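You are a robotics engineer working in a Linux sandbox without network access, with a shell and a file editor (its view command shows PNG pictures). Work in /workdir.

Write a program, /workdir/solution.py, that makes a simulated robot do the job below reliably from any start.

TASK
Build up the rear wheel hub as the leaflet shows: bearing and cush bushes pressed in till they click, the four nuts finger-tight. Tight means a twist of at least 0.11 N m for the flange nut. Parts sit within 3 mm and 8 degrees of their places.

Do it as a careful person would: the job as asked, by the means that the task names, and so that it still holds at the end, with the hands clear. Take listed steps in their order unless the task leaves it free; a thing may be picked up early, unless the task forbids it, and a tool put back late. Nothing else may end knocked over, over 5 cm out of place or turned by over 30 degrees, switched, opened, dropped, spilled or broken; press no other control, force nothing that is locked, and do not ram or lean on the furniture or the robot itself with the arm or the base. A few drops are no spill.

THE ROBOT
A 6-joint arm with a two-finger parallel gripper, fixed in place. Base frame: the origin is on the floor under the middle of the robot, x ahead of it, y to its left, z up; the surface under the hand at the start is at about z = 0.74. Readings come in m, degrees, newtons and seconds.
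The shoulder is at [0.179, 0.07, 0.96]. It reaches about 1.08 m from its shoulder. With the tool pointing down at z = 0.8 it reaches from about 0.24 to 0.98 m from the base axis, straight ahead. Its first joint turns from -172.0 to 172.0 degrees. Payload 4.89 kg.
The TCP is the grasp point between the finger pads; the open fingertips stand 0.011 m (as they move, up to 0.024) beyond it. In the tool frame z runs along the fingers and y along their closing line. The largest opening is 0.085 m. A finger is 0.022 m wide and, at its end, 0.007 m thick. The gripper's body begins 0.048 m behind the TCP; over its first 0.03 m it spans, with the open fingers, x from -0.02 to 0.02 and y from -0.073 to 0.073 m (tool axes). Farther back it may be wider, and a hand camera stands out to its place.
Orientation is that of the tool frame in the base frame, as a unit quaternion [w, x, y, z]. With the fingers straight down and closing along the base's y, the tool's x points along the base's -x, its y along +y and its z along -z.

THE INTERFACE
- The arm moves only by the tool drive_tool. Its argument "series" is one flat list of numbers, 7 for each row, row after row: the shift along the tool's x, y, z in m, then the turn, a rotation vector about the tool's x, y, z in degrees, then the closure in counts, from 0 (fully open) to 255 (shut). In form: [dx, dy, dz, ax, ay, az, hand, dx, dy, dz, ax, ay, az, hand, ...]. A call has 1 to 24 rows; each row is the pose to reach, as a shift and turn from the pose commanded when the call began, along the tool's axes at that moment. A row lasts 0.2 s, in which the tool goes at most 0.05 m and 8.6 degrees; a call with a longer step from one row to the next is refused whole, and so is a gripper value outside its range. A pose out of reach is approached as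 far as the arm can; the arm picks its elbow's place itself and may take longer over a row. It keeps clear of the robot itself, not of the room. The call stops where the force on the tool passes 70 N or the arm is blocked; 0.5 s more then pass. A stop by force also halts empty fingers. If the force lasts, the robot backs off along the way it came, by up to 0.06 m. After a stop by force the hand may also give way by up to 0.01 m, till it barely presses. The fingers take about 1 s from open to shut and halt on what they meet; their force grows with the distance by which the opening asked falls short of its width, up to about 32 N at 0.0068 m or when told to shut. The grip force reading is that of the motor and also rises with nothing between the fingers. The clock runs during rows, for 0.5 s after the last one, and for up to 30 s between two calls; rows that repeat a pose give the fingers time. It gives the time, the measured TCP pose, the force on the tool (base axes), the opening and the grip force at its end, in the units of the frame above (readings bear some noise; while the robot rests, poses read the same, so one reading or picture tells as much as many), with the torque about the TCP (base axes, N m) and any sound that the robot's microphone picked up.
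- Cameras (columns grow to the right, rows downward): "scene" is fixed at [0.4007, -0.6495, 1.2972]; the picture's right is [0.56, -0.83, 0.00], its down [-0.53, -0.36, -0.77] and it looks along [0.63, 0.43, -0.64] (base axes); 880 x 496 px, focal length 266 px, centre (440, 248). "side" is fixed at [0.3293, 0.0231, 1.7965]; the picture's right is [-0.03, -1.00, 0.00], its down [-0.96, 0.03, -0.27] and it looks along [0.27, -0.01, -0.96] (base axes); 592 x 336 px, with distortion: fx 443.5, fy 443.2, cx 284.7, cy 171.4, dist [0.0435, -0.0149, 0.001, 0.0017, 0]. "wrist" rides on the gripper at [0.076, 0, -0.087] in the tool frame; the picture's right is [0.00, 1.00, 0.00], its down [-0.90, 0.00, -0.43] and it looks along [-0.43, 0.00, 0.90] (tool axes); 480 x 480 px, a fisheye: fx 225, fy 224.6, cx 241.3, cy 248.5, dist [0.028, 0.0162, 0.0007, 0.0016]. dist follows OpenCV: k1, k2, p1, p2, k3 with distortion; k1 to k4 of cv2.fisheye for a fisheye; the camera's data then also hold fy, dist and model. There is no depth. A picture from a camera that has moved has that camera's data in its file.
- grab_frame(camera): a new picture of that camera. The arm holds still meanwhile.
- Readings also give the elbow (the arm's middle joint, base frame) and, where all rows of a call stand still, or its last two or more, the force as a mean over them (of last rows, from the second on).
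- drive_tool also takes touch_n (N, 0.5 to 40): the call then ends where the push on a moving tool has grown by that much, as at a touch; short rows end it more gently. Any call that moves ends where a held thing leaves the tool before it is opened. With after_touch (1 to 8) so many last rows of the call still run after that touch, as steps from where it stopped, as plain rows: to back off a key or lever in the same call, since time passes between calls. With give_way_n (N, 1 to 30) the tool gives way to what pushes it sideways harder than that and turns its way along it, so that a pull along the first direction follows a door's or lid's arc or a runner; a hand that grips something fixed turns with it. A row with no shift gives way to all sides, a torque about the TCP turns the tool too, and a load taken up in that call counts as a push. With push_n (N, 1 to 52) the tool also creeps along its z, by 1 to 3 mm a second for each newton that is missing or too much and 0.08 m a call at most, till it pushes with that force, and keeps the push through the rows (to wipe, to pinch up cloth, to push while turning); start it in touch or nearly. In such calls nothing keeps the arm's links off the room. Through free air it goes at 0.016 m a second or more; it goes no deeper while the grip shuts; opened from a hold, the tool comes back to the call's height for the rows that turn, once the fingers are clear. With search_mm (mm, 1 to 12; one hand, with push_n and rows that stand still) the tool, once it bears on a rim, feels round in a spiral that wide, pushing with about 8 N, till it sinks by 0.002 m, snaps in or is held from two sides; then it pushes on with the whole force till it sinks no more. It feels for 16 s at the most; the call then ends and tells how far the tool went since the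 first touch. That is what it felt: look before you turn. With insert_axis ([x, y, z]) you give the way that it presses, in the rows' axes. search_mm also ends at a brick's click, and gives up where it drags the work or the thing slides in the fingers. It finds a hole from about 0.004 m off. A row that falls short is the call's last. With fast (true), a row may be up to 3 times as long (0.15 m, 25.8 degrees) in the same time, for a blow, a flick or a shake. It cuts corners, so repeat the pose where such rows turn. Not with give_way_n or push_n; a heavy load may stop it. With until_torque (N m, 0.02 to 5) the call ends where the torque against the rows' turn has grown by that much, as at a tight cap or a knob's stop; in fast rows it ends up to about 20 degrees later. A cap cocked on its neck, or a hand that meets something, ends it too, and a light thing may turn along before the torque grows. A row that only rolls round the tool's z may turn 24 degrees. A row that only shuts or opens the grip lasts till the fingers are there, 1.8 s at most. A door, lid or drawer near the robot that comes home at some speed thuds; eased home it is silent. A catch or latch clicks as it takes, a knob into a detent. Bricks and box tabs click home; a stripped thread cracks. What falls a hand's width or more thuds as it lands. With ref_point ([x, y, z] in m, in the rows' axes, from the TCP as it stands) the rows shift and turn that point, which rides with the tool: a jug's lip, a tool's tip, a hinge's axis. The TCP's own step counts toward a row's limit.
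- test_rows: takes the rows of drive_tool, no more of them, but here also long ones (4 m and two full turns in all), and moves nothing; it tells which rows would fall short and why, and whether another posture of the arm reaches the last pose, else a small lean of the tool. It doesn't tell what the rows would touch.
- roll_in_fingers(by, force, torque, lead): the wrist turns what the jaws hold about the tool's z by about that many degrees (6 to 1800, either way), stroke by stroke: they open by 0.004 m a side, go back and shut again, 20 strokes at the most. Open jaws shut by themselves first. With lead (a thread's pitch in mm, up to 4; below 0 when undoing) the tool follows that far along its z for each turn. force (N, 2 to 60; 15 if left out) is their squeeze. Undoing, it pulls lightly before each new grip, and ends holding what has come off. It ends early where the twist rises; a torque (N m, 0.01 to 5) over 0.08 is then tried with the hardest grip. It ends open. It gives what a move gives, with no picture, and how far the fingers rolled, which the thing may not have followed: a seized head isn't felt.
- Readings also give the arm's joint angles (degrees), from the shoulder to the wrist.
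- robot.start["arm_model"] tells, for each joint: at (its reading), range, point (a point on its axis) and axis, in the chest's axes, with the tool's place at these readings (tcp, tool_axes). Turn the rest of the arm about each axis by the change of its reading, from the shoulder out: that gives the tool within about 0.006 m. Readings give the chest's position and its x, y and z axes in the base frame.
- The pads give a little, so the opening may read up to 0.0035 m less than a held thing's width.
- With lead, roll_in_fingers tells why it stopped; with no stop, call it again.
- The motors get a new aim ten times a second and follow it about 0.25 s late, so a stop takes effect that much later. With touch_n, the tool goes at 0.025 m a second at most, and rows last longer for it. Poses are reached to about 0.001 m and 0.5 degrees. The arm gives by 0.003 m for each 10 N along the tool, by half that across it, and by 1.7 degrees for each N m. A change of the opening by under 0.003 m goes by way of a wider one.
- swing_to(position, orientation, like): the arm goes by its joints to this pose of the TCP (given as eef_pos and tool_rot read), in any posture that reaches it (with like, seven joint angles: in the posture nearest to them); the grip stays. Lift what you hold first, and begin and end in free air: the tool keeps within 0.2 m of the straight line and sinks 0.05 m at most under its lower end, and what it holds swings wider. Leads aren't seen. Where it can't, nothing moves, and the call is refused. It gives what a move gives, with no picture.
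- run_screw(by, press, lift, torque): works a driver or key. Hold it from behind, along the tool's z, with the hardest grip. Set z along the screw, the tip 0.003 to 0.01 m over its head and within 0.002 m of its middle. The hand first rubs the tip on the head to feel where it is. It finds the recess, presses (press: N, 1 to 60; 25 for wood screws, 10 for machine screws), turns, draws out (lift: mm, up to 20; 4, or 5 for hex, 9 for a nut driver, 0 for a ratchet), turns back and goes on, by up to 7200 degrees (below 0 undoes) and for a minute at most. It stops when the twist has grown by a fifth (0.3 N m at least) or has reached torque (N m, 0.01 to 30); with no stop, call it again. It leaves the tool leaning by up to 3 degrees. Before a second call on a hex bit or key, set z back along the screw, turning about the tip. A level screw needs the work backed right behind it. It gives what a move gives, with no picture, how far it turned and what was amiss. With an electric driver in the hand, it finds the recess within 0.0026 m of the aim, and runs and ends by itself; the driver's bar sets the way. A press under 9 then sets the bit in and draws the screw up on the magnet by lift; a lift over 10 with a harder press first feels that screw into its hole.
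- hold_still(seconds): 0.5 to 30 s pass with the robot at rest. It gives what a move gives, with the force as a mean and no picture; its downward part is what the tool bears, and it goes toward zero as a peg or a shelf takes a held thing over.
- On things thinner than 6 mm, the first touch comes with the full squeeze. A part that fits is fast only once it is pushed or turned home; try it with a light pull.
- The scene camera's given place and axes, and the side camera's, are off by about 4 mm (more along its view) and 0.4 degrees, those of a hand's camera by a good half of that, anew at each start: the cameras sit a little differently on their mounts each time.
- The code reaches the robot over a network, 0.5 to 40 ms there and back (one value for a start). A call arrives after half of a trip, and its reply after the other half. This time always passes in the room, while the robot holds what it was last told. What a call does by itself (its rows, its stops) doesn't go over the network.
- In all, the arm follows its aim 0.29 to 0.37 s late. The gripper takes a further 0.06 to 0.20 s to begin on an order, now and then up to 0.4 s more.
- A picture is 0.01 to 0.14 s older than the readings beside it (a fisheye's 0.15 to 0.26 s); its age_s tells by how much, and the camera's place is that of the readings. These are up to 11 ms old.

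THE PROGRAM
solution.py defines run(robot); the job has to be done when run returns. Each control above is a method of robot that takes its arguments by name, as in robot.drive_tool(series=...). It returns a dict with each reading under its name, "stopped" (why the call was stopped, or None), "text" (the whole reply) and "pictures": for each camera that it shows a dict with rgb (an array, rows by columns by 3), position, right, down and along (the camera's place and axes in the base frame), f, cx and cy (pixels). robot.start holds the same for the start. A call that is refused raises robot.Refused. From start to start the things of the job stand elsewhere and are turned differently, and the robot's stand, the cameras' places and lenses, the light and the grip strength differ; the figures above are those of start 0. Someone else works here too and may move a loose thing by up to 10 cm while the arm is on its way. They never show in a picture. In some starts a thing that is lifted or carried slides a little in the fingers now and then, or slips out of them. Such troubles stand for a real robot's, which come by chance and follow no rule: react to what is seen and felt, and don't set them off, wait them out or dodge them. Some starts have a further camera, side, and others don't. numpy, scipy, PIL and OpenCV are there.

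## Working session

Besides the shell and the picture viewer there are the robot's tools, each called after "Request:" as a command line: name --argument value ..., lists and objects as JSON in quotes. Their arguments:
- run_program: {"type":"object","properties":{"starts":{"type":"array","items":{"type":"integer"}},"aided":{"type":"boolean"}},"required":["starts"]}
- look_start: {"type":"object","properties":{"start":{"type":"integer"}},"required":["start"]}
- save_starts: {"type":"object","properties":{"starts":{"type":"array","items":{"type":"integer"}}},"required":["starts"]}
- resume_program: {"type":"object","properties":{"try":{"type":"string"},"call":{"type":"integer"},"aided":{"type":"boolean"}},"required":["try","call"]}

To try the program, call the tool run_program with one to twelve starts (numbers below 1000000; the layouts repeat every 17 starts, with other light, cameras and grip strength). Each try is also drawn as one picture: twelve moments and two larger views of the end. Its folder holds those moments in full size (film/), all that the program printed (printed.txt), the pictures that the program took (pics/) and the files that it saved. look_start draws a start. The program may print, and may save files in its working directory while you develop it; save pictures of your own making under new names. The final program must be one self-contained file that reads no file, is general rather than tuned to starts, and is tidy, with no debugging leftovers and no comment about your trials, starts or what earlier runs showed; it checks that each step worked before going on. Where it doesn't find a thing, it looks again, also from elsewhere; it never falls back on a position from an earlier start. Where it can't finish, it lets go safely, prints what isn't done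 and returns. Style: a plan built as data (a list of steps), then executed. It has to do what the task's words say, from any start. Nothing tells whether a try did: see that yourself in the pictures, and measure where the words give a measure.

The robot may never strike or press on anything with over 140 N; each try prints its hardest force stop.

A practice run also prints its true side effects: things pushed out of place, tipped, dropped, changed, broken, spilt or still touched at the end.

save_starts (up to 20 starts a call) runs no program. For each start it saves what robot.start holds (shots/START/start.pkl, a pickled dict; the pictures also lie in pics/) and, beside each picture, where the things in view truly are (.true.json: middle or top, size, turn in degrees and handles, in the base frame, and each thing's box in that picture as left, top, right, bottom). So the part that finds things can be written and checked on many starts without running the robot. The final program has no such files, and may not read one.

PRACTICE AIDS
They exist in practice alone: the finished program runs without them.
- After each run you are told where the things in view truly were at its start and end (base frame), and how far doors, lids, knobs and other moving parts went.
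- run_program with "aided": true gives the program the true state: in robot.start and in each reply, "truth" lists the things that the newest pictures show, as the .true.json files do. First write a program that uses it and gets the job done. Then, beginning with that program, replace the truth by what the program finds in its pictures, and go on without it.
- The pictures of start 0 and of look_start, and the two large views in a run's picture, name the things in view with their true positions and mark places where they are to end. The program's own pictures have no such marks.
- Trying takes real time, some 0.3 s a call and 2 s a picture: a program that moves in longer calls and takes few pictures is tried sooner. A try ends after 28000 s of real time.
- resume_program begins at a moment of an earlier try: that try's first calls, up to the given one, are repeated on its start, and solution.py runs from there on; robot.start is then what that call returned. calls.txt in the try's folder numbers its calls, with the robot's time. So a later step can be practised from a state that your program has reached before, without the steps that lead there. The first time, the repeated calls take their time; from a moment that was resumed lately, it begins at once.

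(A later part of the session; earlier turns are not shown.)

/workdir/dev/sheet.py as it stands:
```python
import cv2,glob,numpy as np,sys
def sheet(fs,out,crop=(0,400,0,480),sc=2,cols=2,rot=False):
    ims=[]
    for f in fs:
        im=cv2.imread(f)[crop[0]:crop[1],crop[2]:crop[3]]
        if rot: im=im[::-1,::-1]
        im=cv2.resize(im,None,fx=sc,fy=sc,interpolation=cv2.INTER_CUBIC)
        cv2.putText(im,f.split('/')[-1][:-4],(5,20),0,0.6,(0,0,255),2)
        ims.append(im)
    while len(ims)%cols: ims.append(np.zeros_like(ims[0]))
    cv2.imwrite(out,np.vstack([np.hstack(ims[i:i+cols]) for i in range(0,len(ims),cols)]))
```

Request:
run_program --starts '[0]'

```text
start 0: the program ran to its end; ended at 46 s after 34 calls; force stops 0; side effects: none; picture: runs/011_start0/film.png
truly, at the start (base frame, m): distance tube middle [0.573, 0.119, 0.762], turned 179.0 degrees; sprocket carrier middle [0.508, -0.167, 0.761], turned 142.0 degrees; bright drive sprocket middle [0.653, 0.28, 0.757], turned -101.0 degrees; axle collar middle [0.8, 0.02, 0.75], turned -29.0 degrees; wheel bearing middle [0.532, -0.003, 0.746], turned 23.0 degrees; cush bush middle [0.632, -0.287, 0.752], turned 141.0 degrees; cush bush middle [0.639, -0.094, 0.752], turned -60.0 degrees; cush bush middle [0.538, -0.29, 0.752], turned 73.0 degrees; cush bush middle [0.687, -0.324, 0.752], turned 177.0 degrees; flange nut middle [0.796, 0.222, 0.746], turned 138.0 degrees; flange nut middle [0.824, 0.332, 0.746], turned 76.0 degrees; flange nut middle [0.854, 0.273, 0.746], turned -118.0 degrees; flange nut middle [0.719, -0.157, 0.746], turned -147.0 degrees; red-ringed bright gear middle [0.56, -0.495, 0.748], turned -90.0 degrees; blue-ringed bright gear middle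 [0.65, -0.415, 0.748], turned -90.0 degrees
truly, at the end (base frame, m): distance tube middle [0.573, 0.119, 0.762], turned 179.0 degrees; sprocket carrier middle [0.508, -0.167, 0.761], turned 142.0 degrees; bright drive sprocket middle [0.653, 0.28, 0.757], turned -101.0 degrees; axle collar middle [0.8, 0.02, 0.75], turned -29.0 degrees; wheel bearing middle [0.532, -0.003, 0.746], turned 23.0 degrees; cush bush middle [0.632, -0.287, 0.752], turned 141.0 degrees; cush bush middle [0.639, -0.094, 0.752], turned -60.0 degrees; cush bush middle [0.538, -0.29, 0.752], turned 73.0 degrees; cush bush middle [0.687, -0.324, 0.752], turned 177.0 degrees; flange nut middle [0.796, 0.222, 0.746], turned 138.0 degrees; flange nut middle [0.824, 0.332, 0.746], turned 76.0 degrees; flange nut middle [0.854, 0.273, 0.746], turned -118.0 degrees; flange nut middle [0.719, -0.157, 0.746], turned -147.0 degrees; blue-ringed bright gear middle [0.65, -0.415, 0.748], turned -90.0 degrees; blue-ringed dark gear middle [0.65, -0.495, 0.748], turned -90.0 degrees; red-ringed bright gear middle [0.56, -0.495, 0.748], turned -90.0 degrees
swing [ 0.2  0.  -0.1] [-0.001, -0.174, 0.985, 0.001] 2.9 None
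   down [0.1 0.1 0.2] [-0.002, -0.174, 0.985, 0.001] 5.6 None
swing [-0.03 -0.51 -0.1 ] [-0.001, -0.174, 0.985, 0.001] 6.5 None
   down [-0.13 -0.31 -0.4 ] [-0.001, -0.174, 0.985, 0.001] 9.2 None
swing [ 0.44 -0.02 -0.3 ] [-0.001, -0.174, 0.985, 0.001] 10.2 None
   down [-0.36 -0.02  0.7 ] [-0.001, -0.174, 0.985, 0.001] 12.9 None
swing [ 0.41  0.27 -0.1 ] [-0.001, -0.174, 0.985, 0.001] 13.8 None
   down [-0.19 -0.13  0.7 ] [-0.001, -0.174, 0.985, 0.001] 16.5 None
swing [0.08 0.06 0.  ] [-0.001, -0.179, 0.984, 0.001] 17.4 None
   down [-0.22 -0.04 -0.7 ] [-0.001, -0.179, 0.984, 0.001] 20.1 None
swing [-0.25 -0.45 -0.2 ] [-0.001, -0.179, 0.984, 0.001] 21.1 None
   down [ 0.35  0.35 -0.2 ] [-0.001, -0.179, 0.984, 0.001] 23.8 None
swing [ 0.22 -0.16 -0.3 ] [-0.001, -0.179, 0.984, 0.001] 24.7 None
   down [-0.18  0.14  0.  ] [-0.001, -0.179, 0.984, 0.001] 27.4 None
swing [ 0.39  0.23 -0.1 ] [-0.001, -0.179, 0.984, 0.001] 28.3 None
   down [-0.11  0.33 -0.1 ] [-0.001, -0.179, 0.984, 0.001] 31.0 None
clock: 31.0
eef_pos: [0.5015, -0.0975, 0.9399]
tool_rot: [-0.001, -0.179, 0.984, 0.001]
contact_force: [0.1, 0.0, 0.0]
torque: [0.0, 0.0, 0.02]
opening: 0.085
grasp_force: 0.0
joint angles: [-29.7, -0.4, 0.0, 121.6, 121.1, 90.0, -50.3]
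elbow: [0.0585, 0.0073, 1.3863]
joints allow a turn about the tool's z of: [220.0, -120.0]
chest position: [-0.0001, -0.0, 0.9601]
chest axes: [[1.0, 0.0, 0.0], [0.0, 1.0, 0.0], [0.0, 0.0, 1.0]]
{'stopped': None, 'text': 'would fall short: row 1 (row 1: joint 3 at its end (1 is at the shoulder); short by 0.215 m and 0.0 degrees; no clear posture reaches the last pose from here)', 'would fall short': 'row 1 (row 1: joint 3 at its end (1 is at the shoulder); short by 0.215 m and 0.0 degrees; no clear posture reaches the last pose from here)', 'pictures': {}}
{'stopped': None, 'text': 'every row is in reach', 'every row is in reach': '', 'pictures': {}}
pose t 34.4 [0.6207, -0.4497, 1.0996] F [0.6, 0.6, -1.5] Tz -0.04 op 0.0352  
[0.0, 0.885, -0.466, 0.0]
pose t 37.5 [0.6204, -0.4497, 1.102] F [0.3, 0.0, 0.3] Tz 0.0 op 0.0352  
[0.0, -0.29, 0.957, -0.001]
pose t 39.2 [0.6209, -0.4507, 1.0997] F [0.6, -0.1, 0.2] Tz 0.01 op 0.0605  
[0.0, -0.294, 0.956, -0.001]
pose t 42.3 [0.6196, -0.4502, 1.0995] F [-0.1, -0.2, -0.2] Tz 0.0 op 0.0353  
[0.002, 0.471, 0.882, 0.001]
pose t 45.5 [0.6196, -0.4492, 1.0993] F [-0.6, -0.9, -0.2] Tz -0.01 op 0.0  
[-0.001, -0.294, 0.956, 0.001]
```

```bash
cd /workdir; head -c 2500 runs/011_start0/printed.txt;  python3 - <<'E'
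import sys; sys.path.insert(0,'dev')
from sheet import *
fs=sorted(glob.glob('runs/011_start0/pics/*scene.png'))[1:]
sheet(fs[:4],'v/b.png',(0,330,270,570),2.6,2)
E
```

```text
swing [ 0.2  0.  -0.1] [-0.001, -0.174, 0.985, 0.001] 2.9 None
   down [0.1 0.1 0.2] [-0.002, -0.174, 0.985, 0.001] 5.6 None
swing [-0.03 -0.51 -0.1 ] [-0.001, -0.174, 0.985, 0.001] 6.5 None
   down [-0.13 -0.31 -0.4 ] [-0.001, -0.174, 0.985, 0.001] 9.2 None
swing [ 0.44 -0.02 -0.3 ] [-0.001, -0.174, 0.985, 0.001] 10.2 None
   down [-0.36 -0.02  0.7 ] [-0.001, -0.174, 0.985, 0.001] 12.9 None
swing [ 0.41  0.27 -0.1 ] [-0.001, -0.174, 0.985, 0.001] 13.8 None
   down [-0.19 -0.13  0.7 ] [-0.001, -0.174, 0.985, 0.001] 16.5 None
swing [0.08 0.06 0.  ] [-0.001, -0.179, 0.984, 0.001] 17.4 None
   down [-0.22 -0.04 -0.7 ] [-0.001, -0.179, 0.984, 0.001] 20.1 None
swing [-0.25 -0.45 -0.2 ] [-0.001, -0.179, 0.984, 0.001] 21.1 None
   down [ 0.35  0.35 -0.2 ] [-0.001, -0.179, 0.984, 0.001] 23.8 None
swing [ 0.22 -0.16 -0.3 ] [-0.001, -0.179, 0.984, 0.001] 24.7 None
   down [-0.18  0.14  0.  ] [-0.001, -0.179, 0.984, 0.001] 27.4 None
swing [ 0.39  0.23 -0.1 ] [-0.001, -0.179, 0.984, 0.001] 28.3 None
   down [-0.11  0.33 -0.1 ] [-0.001, -0.179, 0.984, 0.001] 31.0 None
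clock: 31.0
eef_pos: [0.5015, -0.0975, 0.9399]
tool_rot: [-0.001, -0.179, 0.984, 0.001]
contact_force: [0.1, 0.0, 0.0]
torque: [0.0, 0.0, 0.02]
opening: 0.085
grasp_force: 0.0
joint angles: [-29.7, -0.4, 0.0, 121.6, 121.1, 90.0, -50.3]
elbow: [0.0585, 0.0073, 1.3863]
joints allow a turn about the tool's z of: [220.0, -120.0]
chest position: [-0.0001, -0.0, 0.9601]
chest axes: [[1.0, 0.0, 0.0], [0.0, 1.0, 0.0], [0.0, 0.0, 1.0]]
{'stopped': None, 'text': 'would fall short: row 1 (row 1: joint 3 at its end (1 is at the shoulder); short by 0.215 m and 0.0 degrees; no clear posture reaches the last pose from here)', 'would fall short': 'row 1 (row 1: joint 3 at its end (1 is at the shoulder); short by 0.215 m and 0.0 degrees; no clear posture reaches the last pose from here)', 'pictures': {}}
{'stopped': None, 'text': 'every row is in reach', 'every row is in reach': '', 'pictures': {}}
pose t 34.4 [0.6207, -0.4497, 1.0996] F [0.6, 0.6, -1.5] Tz -0.04 op 0.0352  
[0.0, 0.885, -0.466, 0.0]
pose t 37.5 [0.6204, -0.4497, 1.102] F [0.3, 0.0, 0.3] Tz 0.0 op 0.0352  
[0.0, -0.29, 0.957, -0.001]
pose t 39.2 [0.6209, -0.4507, 1.0997] F [0.6, -0.1, 0.2] Tz 0.01 op 0.0605  
[0.0, -0.294, 0.956, -0.001]
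pose t 42.3 [0.6196, -0.4502, 1.0995] F [-0.1, -0.2, -0.2] Tz 0.0 op 0.0353  
[0.002, 0.471, 0.882, 0.001]
pose t 45.5 [0.6196, -0.4492, 1.0993] F [-0.6, -0.9, -0.2] Tz -0.01 op 0.0  
[-0.001, -0.294, 0.956, 0.001]
```

View /workdir/v/b.png

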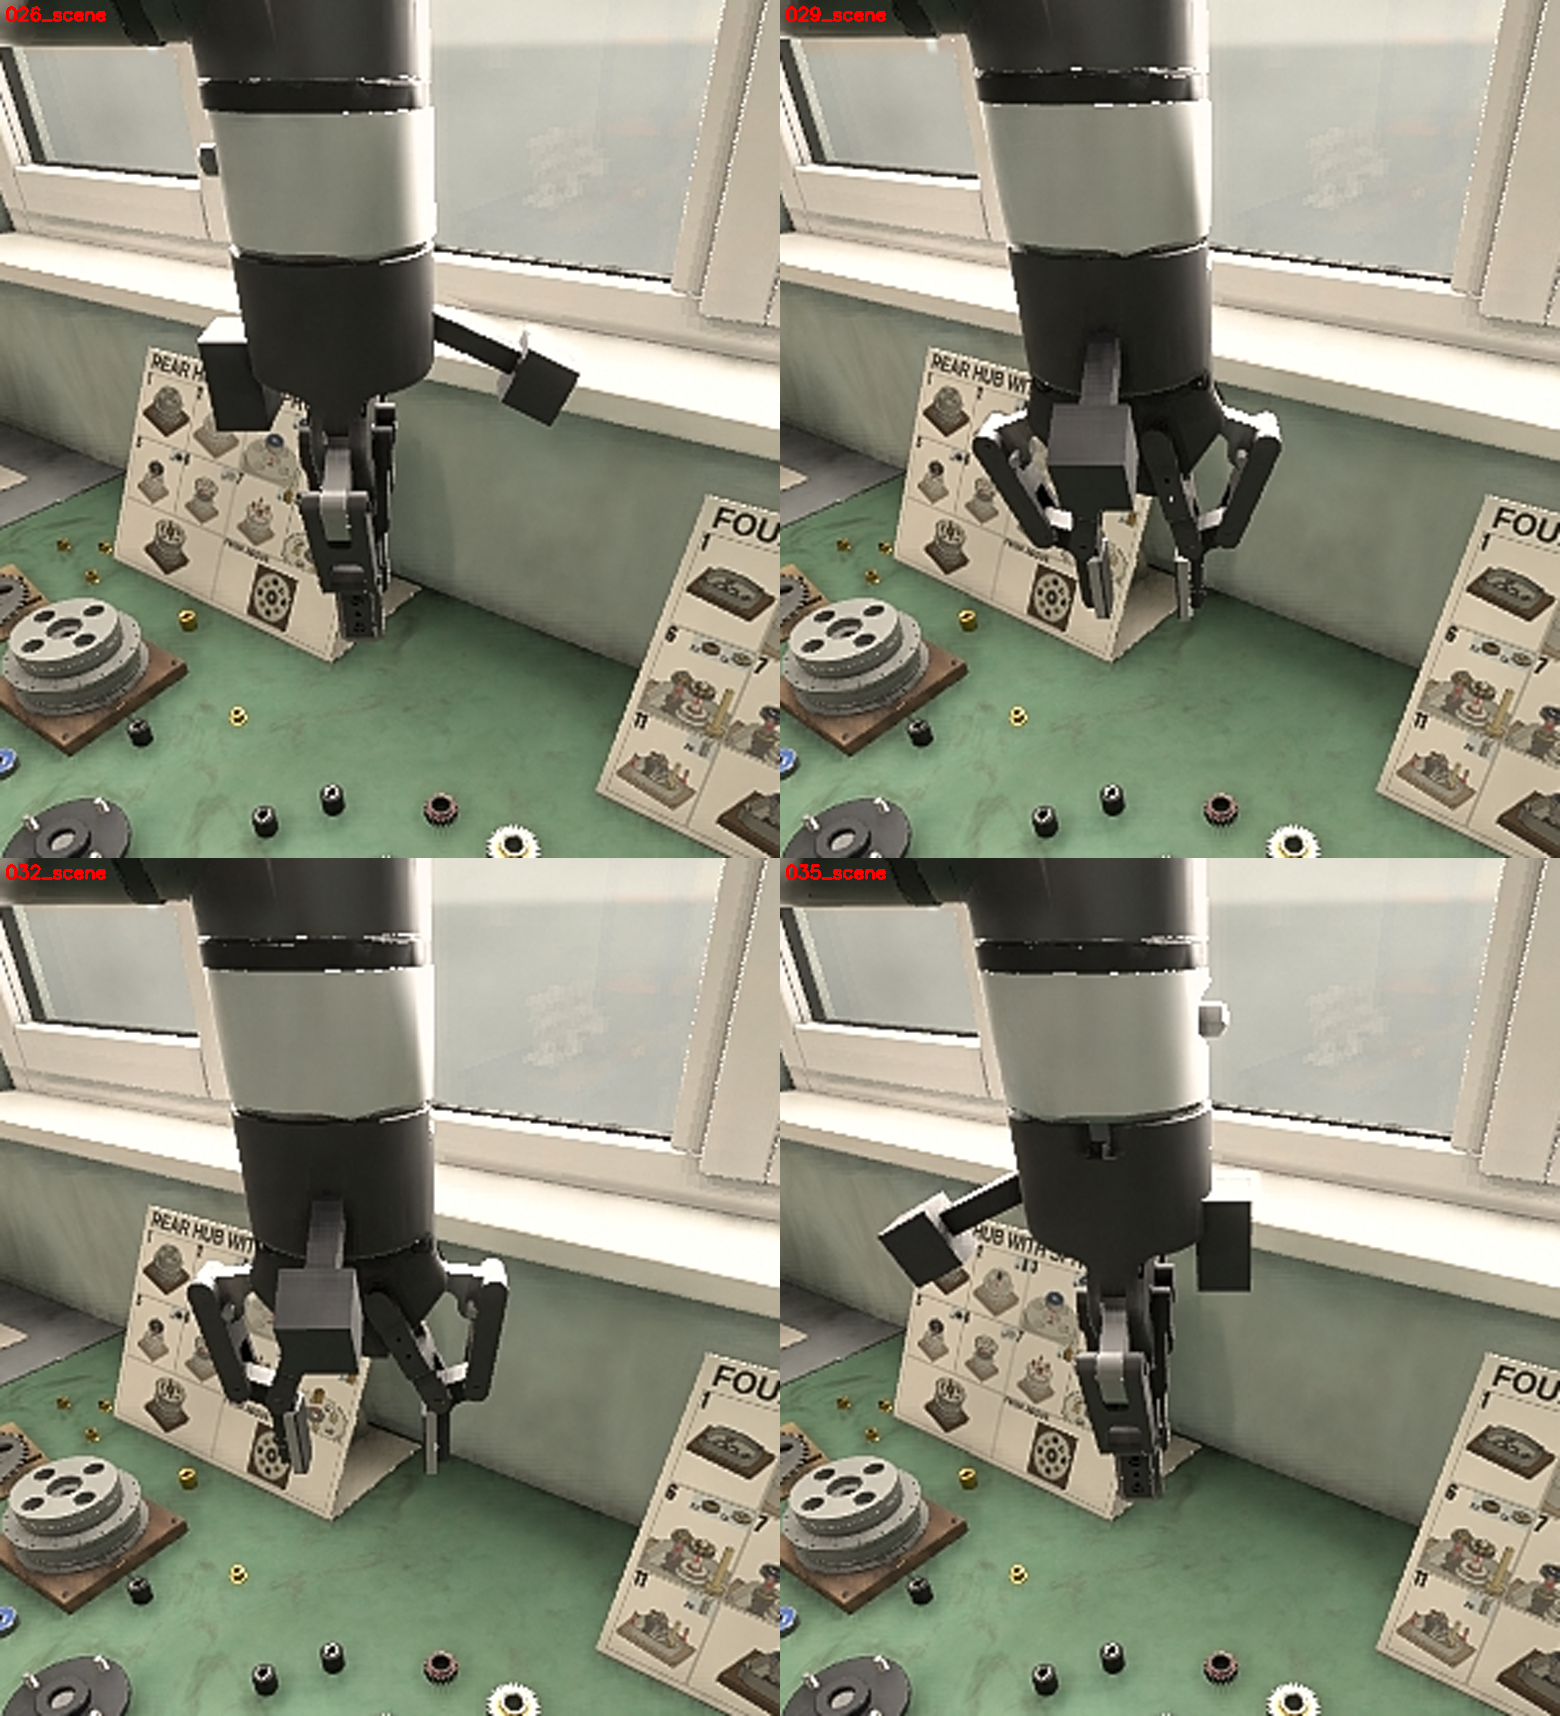

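```bash
cd /workdir && ls && ls dev runs && cat dev/base.py && cat dev/vis0.py && cat dev/sheet.py
```

```text
dev
pics
runs
shots
show_start.py
solution.py
start0
v
dev:
base.py
fix0.npy
fix0b.npy
m1.py
m2.py
sheet.py
vis0.py

runs:
002_start16
003_start0
004_start0
005_start0
006_start0
007_start0
008_start0
009_start0
010_start0
011_start0
import math
import numpy as np
import cv2
from scipy.spatial.transform import Rotation as Rot
np.set_printoptions(precision=4, suppress=True, linewidth=160)

def quat_to_mat(q):
    return Rot.from_quat([q[1], q[2], q[3], q[0]]).as_matrix()

def down(yaw, tilt=0):
    """tool pointing down; yaw = heading of the direction from the camera to the TCP"""
    return Rot.from_euler('ZY', [yaw, 180 - tilt], degrees=True).as_matrix()

class Arm:
    def __init__(self, robot, hand=0):
        self.robot = robot
        self.last = robot.start
        self.hand = hand
    @property
    def p(self): return np.array(self.last['eef_pos'], float)
    @property
    def R(self): return quat_to_mat(self.last['tool_rot'])
    def drive(self, rows, **kw):
        self.last = self.robot.drive_tool(series=[float(x) for r in rows for x in r], **kw)
        if self.last.get('heard'): print('   HEARD', self.last['heard'])
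        return self.last
    def go(self, p=None, R=None, hand=None, step=0.04, turn=8.0, hold=0, **kw):
        p = self.p if p is None else np.array(p, float)
        R = self.R if R is None else R
        if hand is not None: self.hand = hand
        for _ in range(8):
            d = self.R.T @ (p - self.p)
            rv = np.degrees(Rot.from_matrix(self.R.T @ R).as_rotvec())
            n = max(1, math.ceil(np.linalg.norm(d) / step), math.ceil(np.linalg.norm(rv) / turn))
            m = min(n, 24 - hold)
            rows = [list(d * i / n) + list(rv * i / n) + [self.hand] for i in range(1, m + 1)]
            self.drive(rows + rows[-1:] * hold, **kw)
            if self.last['stopped']:
                break
            if m == n:
                break
        return self.last
    def fine(self, p, R, tol=0.0002, verbose=False):
        for i in range(5):
            self.go(p, R, hold=1)
            e = np.array(p) - self.p
            a = np.degrees(Rot.from_matrix(self.R.T @ R).as_rotvec())
            if verbose: print('  fine', i, e*1000, a)
            if np.linalg.norm(e) < tol and np.linalg.norm(a) < 0.2: break
    def grip(self, hand):
        self.hand = hand
        return self.drive([[0,0,0,0,0,0,hand]])
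    def look(self, cam='wrist'):
        return self.robot.grab_frame(camera=cam)['pictures'][cam]
    def say(self, tag):
        r = self.last
        ex = {k: v for k, v in r.items() if not k.startswith('stopped') and k not in ('text','clock','eef_pos','tool_rot','contact_force','torque','opening','grasp_force','joint angles','elbow',"joints allow a turn about the tool's z of",'chest position','chest axes','truth','pictures','arm_model')}
        print(tag, 't', r['clock'], r['eef_pos'], 'F', r['contact_force'], 'Tz', r['torque'][2], 'op', r['opening'], (r['stopped'] or '')[:70], ex or '')

def tip(w):
    return 0.02425 - 0.057 + math.sqrt(0.057**2 - (w/2 - 0.006)**2)
def counts(w):
    return float(np.clip(255 * (1 - w / 0.085), 0, 255))
HUB = np.array([0.660, 0.030, 0.828])
def travel(a, p, R, z=0.91):
    if a.p[2] < z - 0.002: a.go([a.p[0], a.p[1], z])
    a.go([p[0], p[1], z], R)
    a.go(p, R)
def pick(a, xy, ztip, w, yaw):
    R = down(yaw)
    a.hand = counts(w + 0.016)
    travel(a, [xy[0], xy[1], ztip + tip(w) + 0.03], R)
    a.fine([xy[0], xy[1], ztip + tip(w)], R, tol=0.0006)
    a.say('at grasp')
    a.grip(255); a.say('gripped')
    a.go([xy[0], xy[1], 0.91]); a.last = a.robot.hold_still(seconds=0.5); a.say('lifted')
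    a.look()
def still(a, n=3, **kw):
    return a.drive([[0,0,0,0,0,0,a.hand]]*n, **kw)

def true(a, name, xy):
    T = [t for t in a.robot.grab_frame(camera='wrist')['truth'] if t['name'] == name]
    return min(T, key=lambda t: math.dist(t['centre'][:2], xy))
def pick_true(a, name, xy, ztip, w, yaw):
    for _ in range(2):
        travel(a, [xy[0], xy[1], 0.83], down(yaw))
        xy = true(a, name, xy)['centre'][:2]
    R = down(yaw)
    a.grip(counts(w + 0.016))
    a.fine([xy[0], xy[1], ztip + tip(w)], R, tol=0.0007)
    a.say('at grasp')
    a.grip(255); a.say('gripped')
    a.go([xy[0], xy[1], 0.91]); a.last = a.robot.hold_still(seconds=0.5); a.say('lifted')
import json, glob, math, numpy as np, cv2
from scipy.spatial.transform import Rotation as Rot
from scipy.optimize import least_squares
from scipy.ndimage import map_coordinates
np.set_printoptions(precision=4, suppress=True, linewidth=160)
def load(f):
    d=json.load(open(f[:-4]+'.json')); d['rgb']=cv2.imread(f)[:,:,::-1].copy(); return d
class View:
    def __init__(s, pic, fix=np.zeros(6)):
        s.pic=pic; s.rgb=pic['rgb']; s.img=pic['rgb'].astype(np.float32)
        A=np.array([pic['right'],pic['down'],pic['along']],float).T
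        u,_,vt=np.linalg.svd(A); s.R0=u@vt; s.p0=np.array(pic['position'],float)
        s.f=np.array([pic['f'],pic.get('fy',pic['f'])]); s.c=np.array([pic['cx'],pic['cy']])
        s.dist=np.array(pic.get('dist',[0]*5),float); s.fish=pic.get('model')=='fisheye'
        s.set(fix)
    def set(s,fix):
        s.p=s.p0+s.R0@fix[:3]; s.R=s.R0@Rot.from_rotvec(fix[3:6]).as_matrix()
        s.fs = s.f*(1+(fix[6] if len(fix)>6 else 0))
    def project(s,P):
        q=(np.asarray(P,float)-s.p)@s.R
        k=s.dist
        if s.fish:
            r=np.hypot(q[...,0],q[...,1])+1e-12; t=np.arctan2(r,q[...,2]); t2=t*t
            m=t*(1+t2*(k[0]+t2*(k[1]+t2*(k[2]+t2*k[3]))))/r
            return q[...,:2]*m[...,None]*s.fs+s.c
        z=np.maximum(q[...,2],1e-3); x=q[...,0]/z; y=q[...,1]/z; r2=np.minimum(x*x+y*y,2.0)
        m=1+r2*(k[0]+r2*(k[1]+r2*k[4]))
        return np.stack([x*m+2*k[2]*x*y+k[3]*(r2+2*x*x), y*m+k[2]*(r2+2*y*y)+2*k[3]*x*y],-1)*s.fs+s.c
    def ray(s,uv):
        m=(np.asarray(uv,float)-s.c)/s.fs; k=s.dist
        rd=np.hypot(m[...,0],m[...,1])+1e-12; t=rd.copy()
        for _ in range(8):
            t2=t*t; t=rd/(1+t2*(k[0]+t2*(k[1]+t2*(k[2]+t2*k[3]))))
        d=np.concatenate([m*(np.sin(t)/rd)[...,None],np.cos(t)[...,None]],-1)
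        return d@s.R.T
    def on_plane(s,uv,z):
        d=s.ray(uv); return s.p+d*((z-s.p[2])/d[...,2])[...,None]
    def ortho(s,c,z,half,res):
        n=int(round(half/res)); g=np.arange(-n,n+1)*res
        X,Y=np.meshgrid(c[0]+g,c[1]-g)
        uv=s.project(np.stack([X,Y,np.full_like(X,z)],-1)).astype(np.float32)
        return cv2.remap(s.rgb,uv[...,0],uv[...,1],cv2.INTER_CUBIC)
def rim_points(v, c, r, reach, sign=0, n=48, arc=None, minc=4.0):
    """edge pixels near a level circle; sign +1: brighter outside"""
    a=np.linspace(0,2*np.pi,n,endpoint=False)
    step=0.0001
    t=np.arange(-reach-4*step,reach+4.5*step,step)
    dirs=np.stack([np.cos(a),np.sin(a),0*a],-1)
    P=np.asarray(c)+dirs[:,None]*(r+t)[None,:,None]
    uv=v.project(P).astype(np.float32)
    I=cv2.remap(v.img,uv[...,0],uv[...,1],cv2.INTER_CUBIC)
    I=cv2.GaussianBlur(I,(0,1),3.0,sigmaY=0.01) if 0 else __import__('scipy.ndimage').ndimage.gaussian_filter1d(I,3,axis=1,order=1,mode='nearest')
    G=np.linalg.norm(I,axis=2)/1.732 if sign==0 else sign*I.mean(2)
    G=G*10
    k=G[:,4:-4].argmax(1)+4; i=np.arange(n)
    g0,g1,g2=G[i,k-1],G[i,k],G[i,k+1]
    ok=(g1>=g0)&(g1>=g2)&(g1>minc)&(k>4)&(k<len(t)-5)
    off=0.5*(g0-g2)/np.minimum(g0-2*g1+g2,-1e-6)
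    rr=r+t[k]+np.clip(off,-1,1)*step
    return v.project(np.asarray(c)+dirs*rr[:,None])[ok], g1[ok]
import cv2,glob,numpy as np,sys
def sheet(fs,out,crop=(0,400,0,480),sc=2,cols=2,rot=False):
    ims=[]
    for f in fs:
        im=cv2.imread(f)[crop[0]:crop[1],crop[2]:crop[3]]
        if rot: im=im[::-1,::-1]
        im=cv2.resize(im,None,fx=sc,fy=sc,interpolation=cv2.INTER_CUBIC)
        cv2.putText(im,f.split('/')[-1][:-4],(5,20),0,0.6,(0,0,255),2)
        ims.append(im)
    while len(ims)%cols: ims.append(np.zeros_like(ims[0]))
    cv2.imwrite(out,np.vstack([np.hstack(ims[i:i+cols]) for i in range(0,len(ims),cols)]))
```

```bash
cd /workdir && cat solution.py | head -150; cat shots/0/pics/*scene.true.json | head -100
```

```text
import math
import numpy as np
import cv2
from scipy.spatial.transform import Rotation as Rot
np.set_printoptions(precision=4, suppress=True, linewidth=160)

def quat_to_mat(q):
    return Rot.from_quat([q[1], q[2], q[3], q[0]]).as_matrix()

def down(yaw, tilt=0):
    """tool pointing down; yaw = heading of the direction from the camera to the TCP"""
    return Rot.from_euler('ZY', [yaw, 180 - tilt], degrees=True).as_matrix()

class Arm:
    def __init__(self, robot, hand=0):
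        self.robot = robot
        self.last = robot.start
        self.hand = hand
    @property
    def p(self): return np.array(self.last['eef_pos'], float)
    @property
    def R(self): return quat_to_mat(self.last['tool_rot'])
    def drive(self, rows, **kw):
        self.last = self.robot.drive_tool(series=[float(x) for r in rows for x in r], **kw)
        if self.last.get('heard'): print('   HEARD', self.last['heard'])
        return self.last
    def go(self, p=None, R=None, hand=None, step=0.04, turn=8.0, hold=0, **kw):
        p = self.p if p is None else np.array(p, float)
        R = self.R if R is None else R
        if hand is not None: self.hand = hand
        for _ in range(8):
            d = self.R.T @ (p - self.p)
            rv = np.degrees(Rot.from_matrix(self.R.T @ R).as_rotvec())
            n = max(1, math.ceil(np.linalg.norm(d) / step), math.ceil(np.linalg.norm(rv) / turn))
            m = min(n, 24 - hold)
            rows = [list(d * i / n) + list(rv * i / n) + [self.hand] for i in range(1, m + 1)]
            self.drive(rows + rows[-1:] * hold, **kw)
            if self.last['stopped']:
                break
            if m == n:
                break
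        return self.last
    def fine(self, p, R, tol=0.0002, verbose=False):
        for i in range(5):
            self.go(p, R, hold=1)
            e = np.array(p) - self.p
            a = np.degrees(Rot.from_matrix(self.R.T @ R).as_rotvec())
            if verbose: print('  fine', i, e*1000, a)
            if np.linalg.norm(e) < tol and np.linalg.norm(a) < 0.2: break
    def grip(self, hand):
        self.hand = hand
        return self.drive([[0,0,0,0,0,0,hand]])
    def look(self, cam='wrist'):
        return self.robot.grab_frame(camera=cam)['pictures'][cam]
    def say(self, tag):
        r = self.last
        ex = {k: v for k, v in r.items() if not k.startswith('stopped') and k not in ('text','clock','eef_pos','tool_rot','contact_force','torque','opening','grasp_force','joint angles','elbow',"joints allow a turn about the tool's z of",'chest position','chest axes','truth','pictures','arm_model')}
        print(tag, 't', r['clock'], r['eef_pos'], 'F', r['contact_force'], 'Tz', r['torque'][2], 'op', r['opening'], (r['stopped'] or '')[:70], ex or '')

def tip(w):
    return 0.02425 - 0.057 + math.sqrt(0.057**2 - (w/2 - 0.006)**2)
def counts(w):
    return float(np.clip(255 * (1 - w / 0.085), 0, 255))
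HUB = np.array([0.660, 0.030, 0.828])
def travel(a, p, R, z=0.91):
    if a.p[2] < z - 0.002: a.go([a.p[0], a.p[1], z])
    a.go([p[0], p[1], z], R)
    a.go(p, R)
def pick(a, xy, ztip, w, yaw):
    R = down(yaw)
    a.hand = counts(w + 0.016)
    travel(a, [xy[0], xy[1], ztip + tip(w) + 0.03], R)
    a.fine([xy[0], xy[1], ztip + tip(w)], R, tol=0.0006)
    a.say('at grasp')
    a.grip(255); a.say('gripped')
    a.go([xy[0], xy[1], 0.91]); a.last = a.robot.hold_still(seconds=0.5); a.say('lifted')
    a.look()
def still(a, n=3, **kw):
    return a.drive([[0,0,0,0,0,0,a.hand]]*n, **kw)

def true(a, name, xy):
    T = [t for t in a.robot.grab_frame(camera='wrist')['truth'] if t['name'] == name]
    return min(T, key=lambda t: math.dist(t['centre'][:2], xy))
def pick_true(a, name, xy, ztip, w, yaw):
    for _ in range(2):
        travel(a, [xy[0], xy[1], 0.83], down(yaw))
        xy = true(a, name, xy)['centre'][:2]
    R = down(yaw)
    a.grip(counts(w + 0.016))
    a.fine([xy[0], xy[1], ztip + tip(w)], R, tol=0.0007)
    a.say('at grasp')
    a.grip(255); a.say('gripped')
    a.go([xy[0], xy[1], 0.91]); a.last = a.robot.hold_still(seconds=0.5); a.say('lifted')

def quat(R):
    q = Rot.from_matrix(R).as_quat(); return [float(q[3]), float(q[0]), float(q[1]), float(q[2])]
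def run(robot):
    a = Arm(robot)
    a.go([0.50, -0.1, 0.95], down(20))
    def rep(tag, p):
        r=a.last
        print(tag, (np.array(r['eef_pos'])-p)*1000, r['tool_rot'], r['clock'], r['stopped'])
    for i in range(8):
        p = np.array([0.5+0.00023*i, -0.1+0.00031*i, 0.95])
        a.last = robot.swing_to(position=p.tolist(), orientation=quat(down(20+0.13*i)), like=a.last['joint angles']); rep('swing', p)
        a.drive([[0,0,0.001*k,0,0,0,0] for k in range(1,11)]); rep('   down', p-[0,0,0.01])
    print(a.last['text'])
    t = robot.test_rows(series=[-0.7,0,0,0,0,0,0]); print(t)
    t = robot.test_rows(series=[-0.1,0,0,0,0,0,0]); print(t)
    # hand pictures from the scene camera
    cam = robot.start['pictures']['scene']
    c = np.array(cam['position']) + np.array(cam['along'])*0.0
    for yaw, w in ((34+90, 0.035), (34, 0.035), (34, 0.06), (34-90, 0.035), (34, 0.0)):
        a.go([0.62, -0.45, 1.1], down(yaw), hand=counts(w)); a.say('pose'); print(a.last['tool_rot'])
        a.look('scene'); a.look('side')
{"time_s": 0.0, "things": [{"name": "distance tube", "centre": [0.573, 0.119, 0.762], "size": [0.018, 0.018, 0.045], "yaw": 179.0, "tilt": 0, "foot_top_z": [0.74, 0.785], "box": [251, 256, 264, 271]}, {"name": "sprocket carrier", "centre": [0.508, -0.167, 0.761], "size": [0.108, 0.108, 0.042], "yaw": 142.0, "tilt": 0, "foot_top_z": [0.74, 0.782], "box": [270, 307, 321, 349]}, {"name": "bright drive sprocket", "centre": [0.653, 0.28, 0.757], "size": [0.146, 0.146, 0.006], "yaw": -101.0, "tilt": 0, "foot_top_z": [0.754, 0.76], "box": [231, 220, 282, 249]}, {"name": "axle collar", "centre": [0.8, 0.02, 0.75], "size": [0.02, 0.02, 0.02], "yaw": -29.0, "tilt": 0, "foot_top_z": [0.74, 0.76], "box": [339, 235, 346, 243]}, {"name": "wheel bearing", "centre":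 [0.532, -0.003, 0.746], "size": [0.037, 0.037, 0.012], "yaw": 23.0, "tilt": 0, "foot_top_z": [0.74, 0.752], "box": [261, 288, 278, 301]}, {"name": "cush bush", "centre": [0.632, -0.287, 0.752], "size": [0.022, 0.022, 0.024], "yaw": 141.0, "tilt": 0, "foot_top_z": [0.74, 0.764], "box": [367, 310, 377, 323]}, {"name": "cush bush", "centre": [0.639, -0.094, 0.752], "size": [0.022, 0.022, 0.024], "yaw": -60.0, "tilt": 0, "foot_top_z": [0.74, 0.764], "box": [319, 276, 329, 288]}, {"name": "cush bush", "centre": [0.538, -0.29, 0.752], "size": [0.022, 0.022, 0.024], "yaw": 73.0, "tilt": 0, "foot_top_z": [0.74, 0.764], "box": [336, 339, 349, 353]}, {"name": "cush bush", "centre": [0.687, -0.324, 0.752], "size": [0.022, 0.022, 0.024], "yaw": 177.0, "tilt": 0, "foot_top_z": [0.74, 0.764], "box": [393, 302, 403, 314]}, {"name": "flange nut", "centre": [0.796, 0.222, 0.746], "size": [0.018, 0.018, 0.012], "yaw": 138.0, "tilt": 0, "foot_top_z": [0.74, 0.752]}, {"name": "flange nut", "centre": [0.824, 0.332, 0.746], "size": [0.018, 0.018, 0.012], "yaw": 76.0, "tilt": 0, "foot_top_z": [0.74, 0.752]}, {"name": "flange nut", "centre": [0.854, 0.273, 0.746], "size": [0.018, 0.018, 0.012], "yaw": -118.0, "tilt": 0, "foot_top_z": [0.74, 0.752]}, {"name": "flange nut", "centre": [0.719, -0.157, 0.746], "size": [0.018, 0.018, 0.012], "yaw": -147.0, "tilt": 0, "foot_top_z": [0.74, 0.752], "box": [359, 272, 365, 279]}, {"name": "red-ringed bright gear", "centre": [0.56, -0.495, 0.748], "size": [0.05, 0.05, 0.015], "yaw": -90.0, "tilt": 0, "foot_top_z": [0.74, 0.755], "box": [408, 378, 436, 409]}, {"name": "blue-ringed bright gear", "centre": [0.65, -0.415, 0.748], "size": [0.038, 0.038, 0.015], "yaw": -90.0, "tilt": 0, "foot_top_z": [0.74, 0.755], "box": [409, 330, 427, 348]}]}
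```

View /workdir/start0/pics/000_side.png

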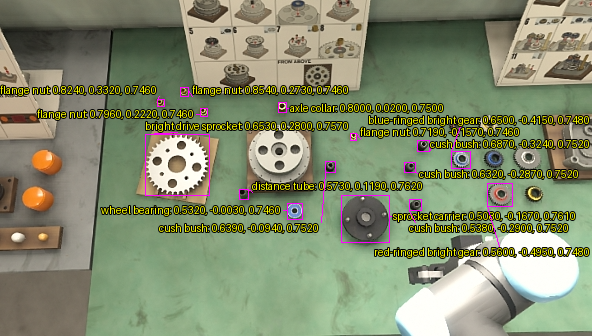

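```bash
cd /workdir && ls runs/004_start0/pics | head -60; ls v; ls runs/011_start0; cat runs/011_start0/printed.txt | tail -20
```

```text
000_scene.json
000_scene.png
000_side.json
000_side.png
000_wrist.json
000_wrist.png
004_wrist.json
004_wrist.png
006_wrist.json
006_wrist.png
008_wrist.json
008_wrist.png
011_wrist.json
011_wrist.png
014_wrist.json
014_wrist.png
016_wrist.json
016_wrist.png
019_wrist.json
019_wrist.png
024_wrist.json
024_wrist.png
026_wrist.json
026_wrist.png
028_wrist.json
028_wrist.png
033_wrist.json
033_wrist.png
035_wrist.json
035_wrist.png
037_wrist.json
037_wrist.png
042_wrist.json
042_wrist.png
047_wrist.json
047_wrist.png
050_wrist.json
050_wrist.png
052_wrist.json
052_wrist.png
057_wrist.json
057_wrist.png
a.png
b.png
scene_0.png
scene_1.png
scene_2.png
side_0.png
side_1.png
wrist_0.png
wrist_1.png
calls.txt
film
film.png
pics
printed.txt
solution.py
torque: [0.0, 0.0, 0.02]
opening: 0.085
grasp_force: 0.0
joint angles: [-29.7, -0.4, 0.0, 121.6, 121.1, 90.0, -50.3]
elbow: [0.0585, 0.0073, 1.3863]
joints allow a turn about the tool's z of: [220.0, -120.0]
chest position: [-0.0001, -0.0, 0.9601]
chest axes: [[1.0, 0.0, 0.0], [0.0, 1.0, 0.0], [0.0, 0.0, 1.0]]
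{'stopped': None, 'text': 'would fall short: row 1 (row 1: joint 3 at its end (1 is at the shoulder); short by 0.215 m and 0.0 degrees; no clear posture reaches the last pose from here)', 'would fall short': 'row 1 (row 1: joint 3 at its end (1 is at the shoulder); short by 0.215 m and 0.0 degrees; no clear posture reaches the last pose from here)', 'pictures': {}}
{'stopped': None, 'text': 'every row is in reach', 'every row is in reach': '', 'pictures': {}}
pose t 34.4 [0.6207, -0.4497, 1.0996] F [0.6, 0.6, -1.5] Tz -0.04 op 0.0352  
[0.0, 0.885, -0.466, 0.0]
pose t 37.5 [0.6204, -0.4497, 1.102] F [0.3, 0.0, 0.3] Tz 0.0 op 0.0352  
[0.0, -0.29, 0.957, -0.001]
pose t 39.2 [0.6209, -0.4507, 1.0997] F [0.6, -0.1, 0.2] Tz 0.01 op 0.0605  
[0.0, -0.294, 0.956, -0.001]
pose t 42.3 [0.6196, -0.4502, 1.0995] F [-0.1, -0.2, -0.2] Tz 0.0 op 0.0353  
[0.002, 0.471, 0.882, 0.001]
pose t 45.5 [0.6196, -0.4492, 1.0993] F [-0.6, -0.9, -0.2] Tz -0.01 op 0.0  
[-0.001, -0.294, 0.956, 0.001]
```

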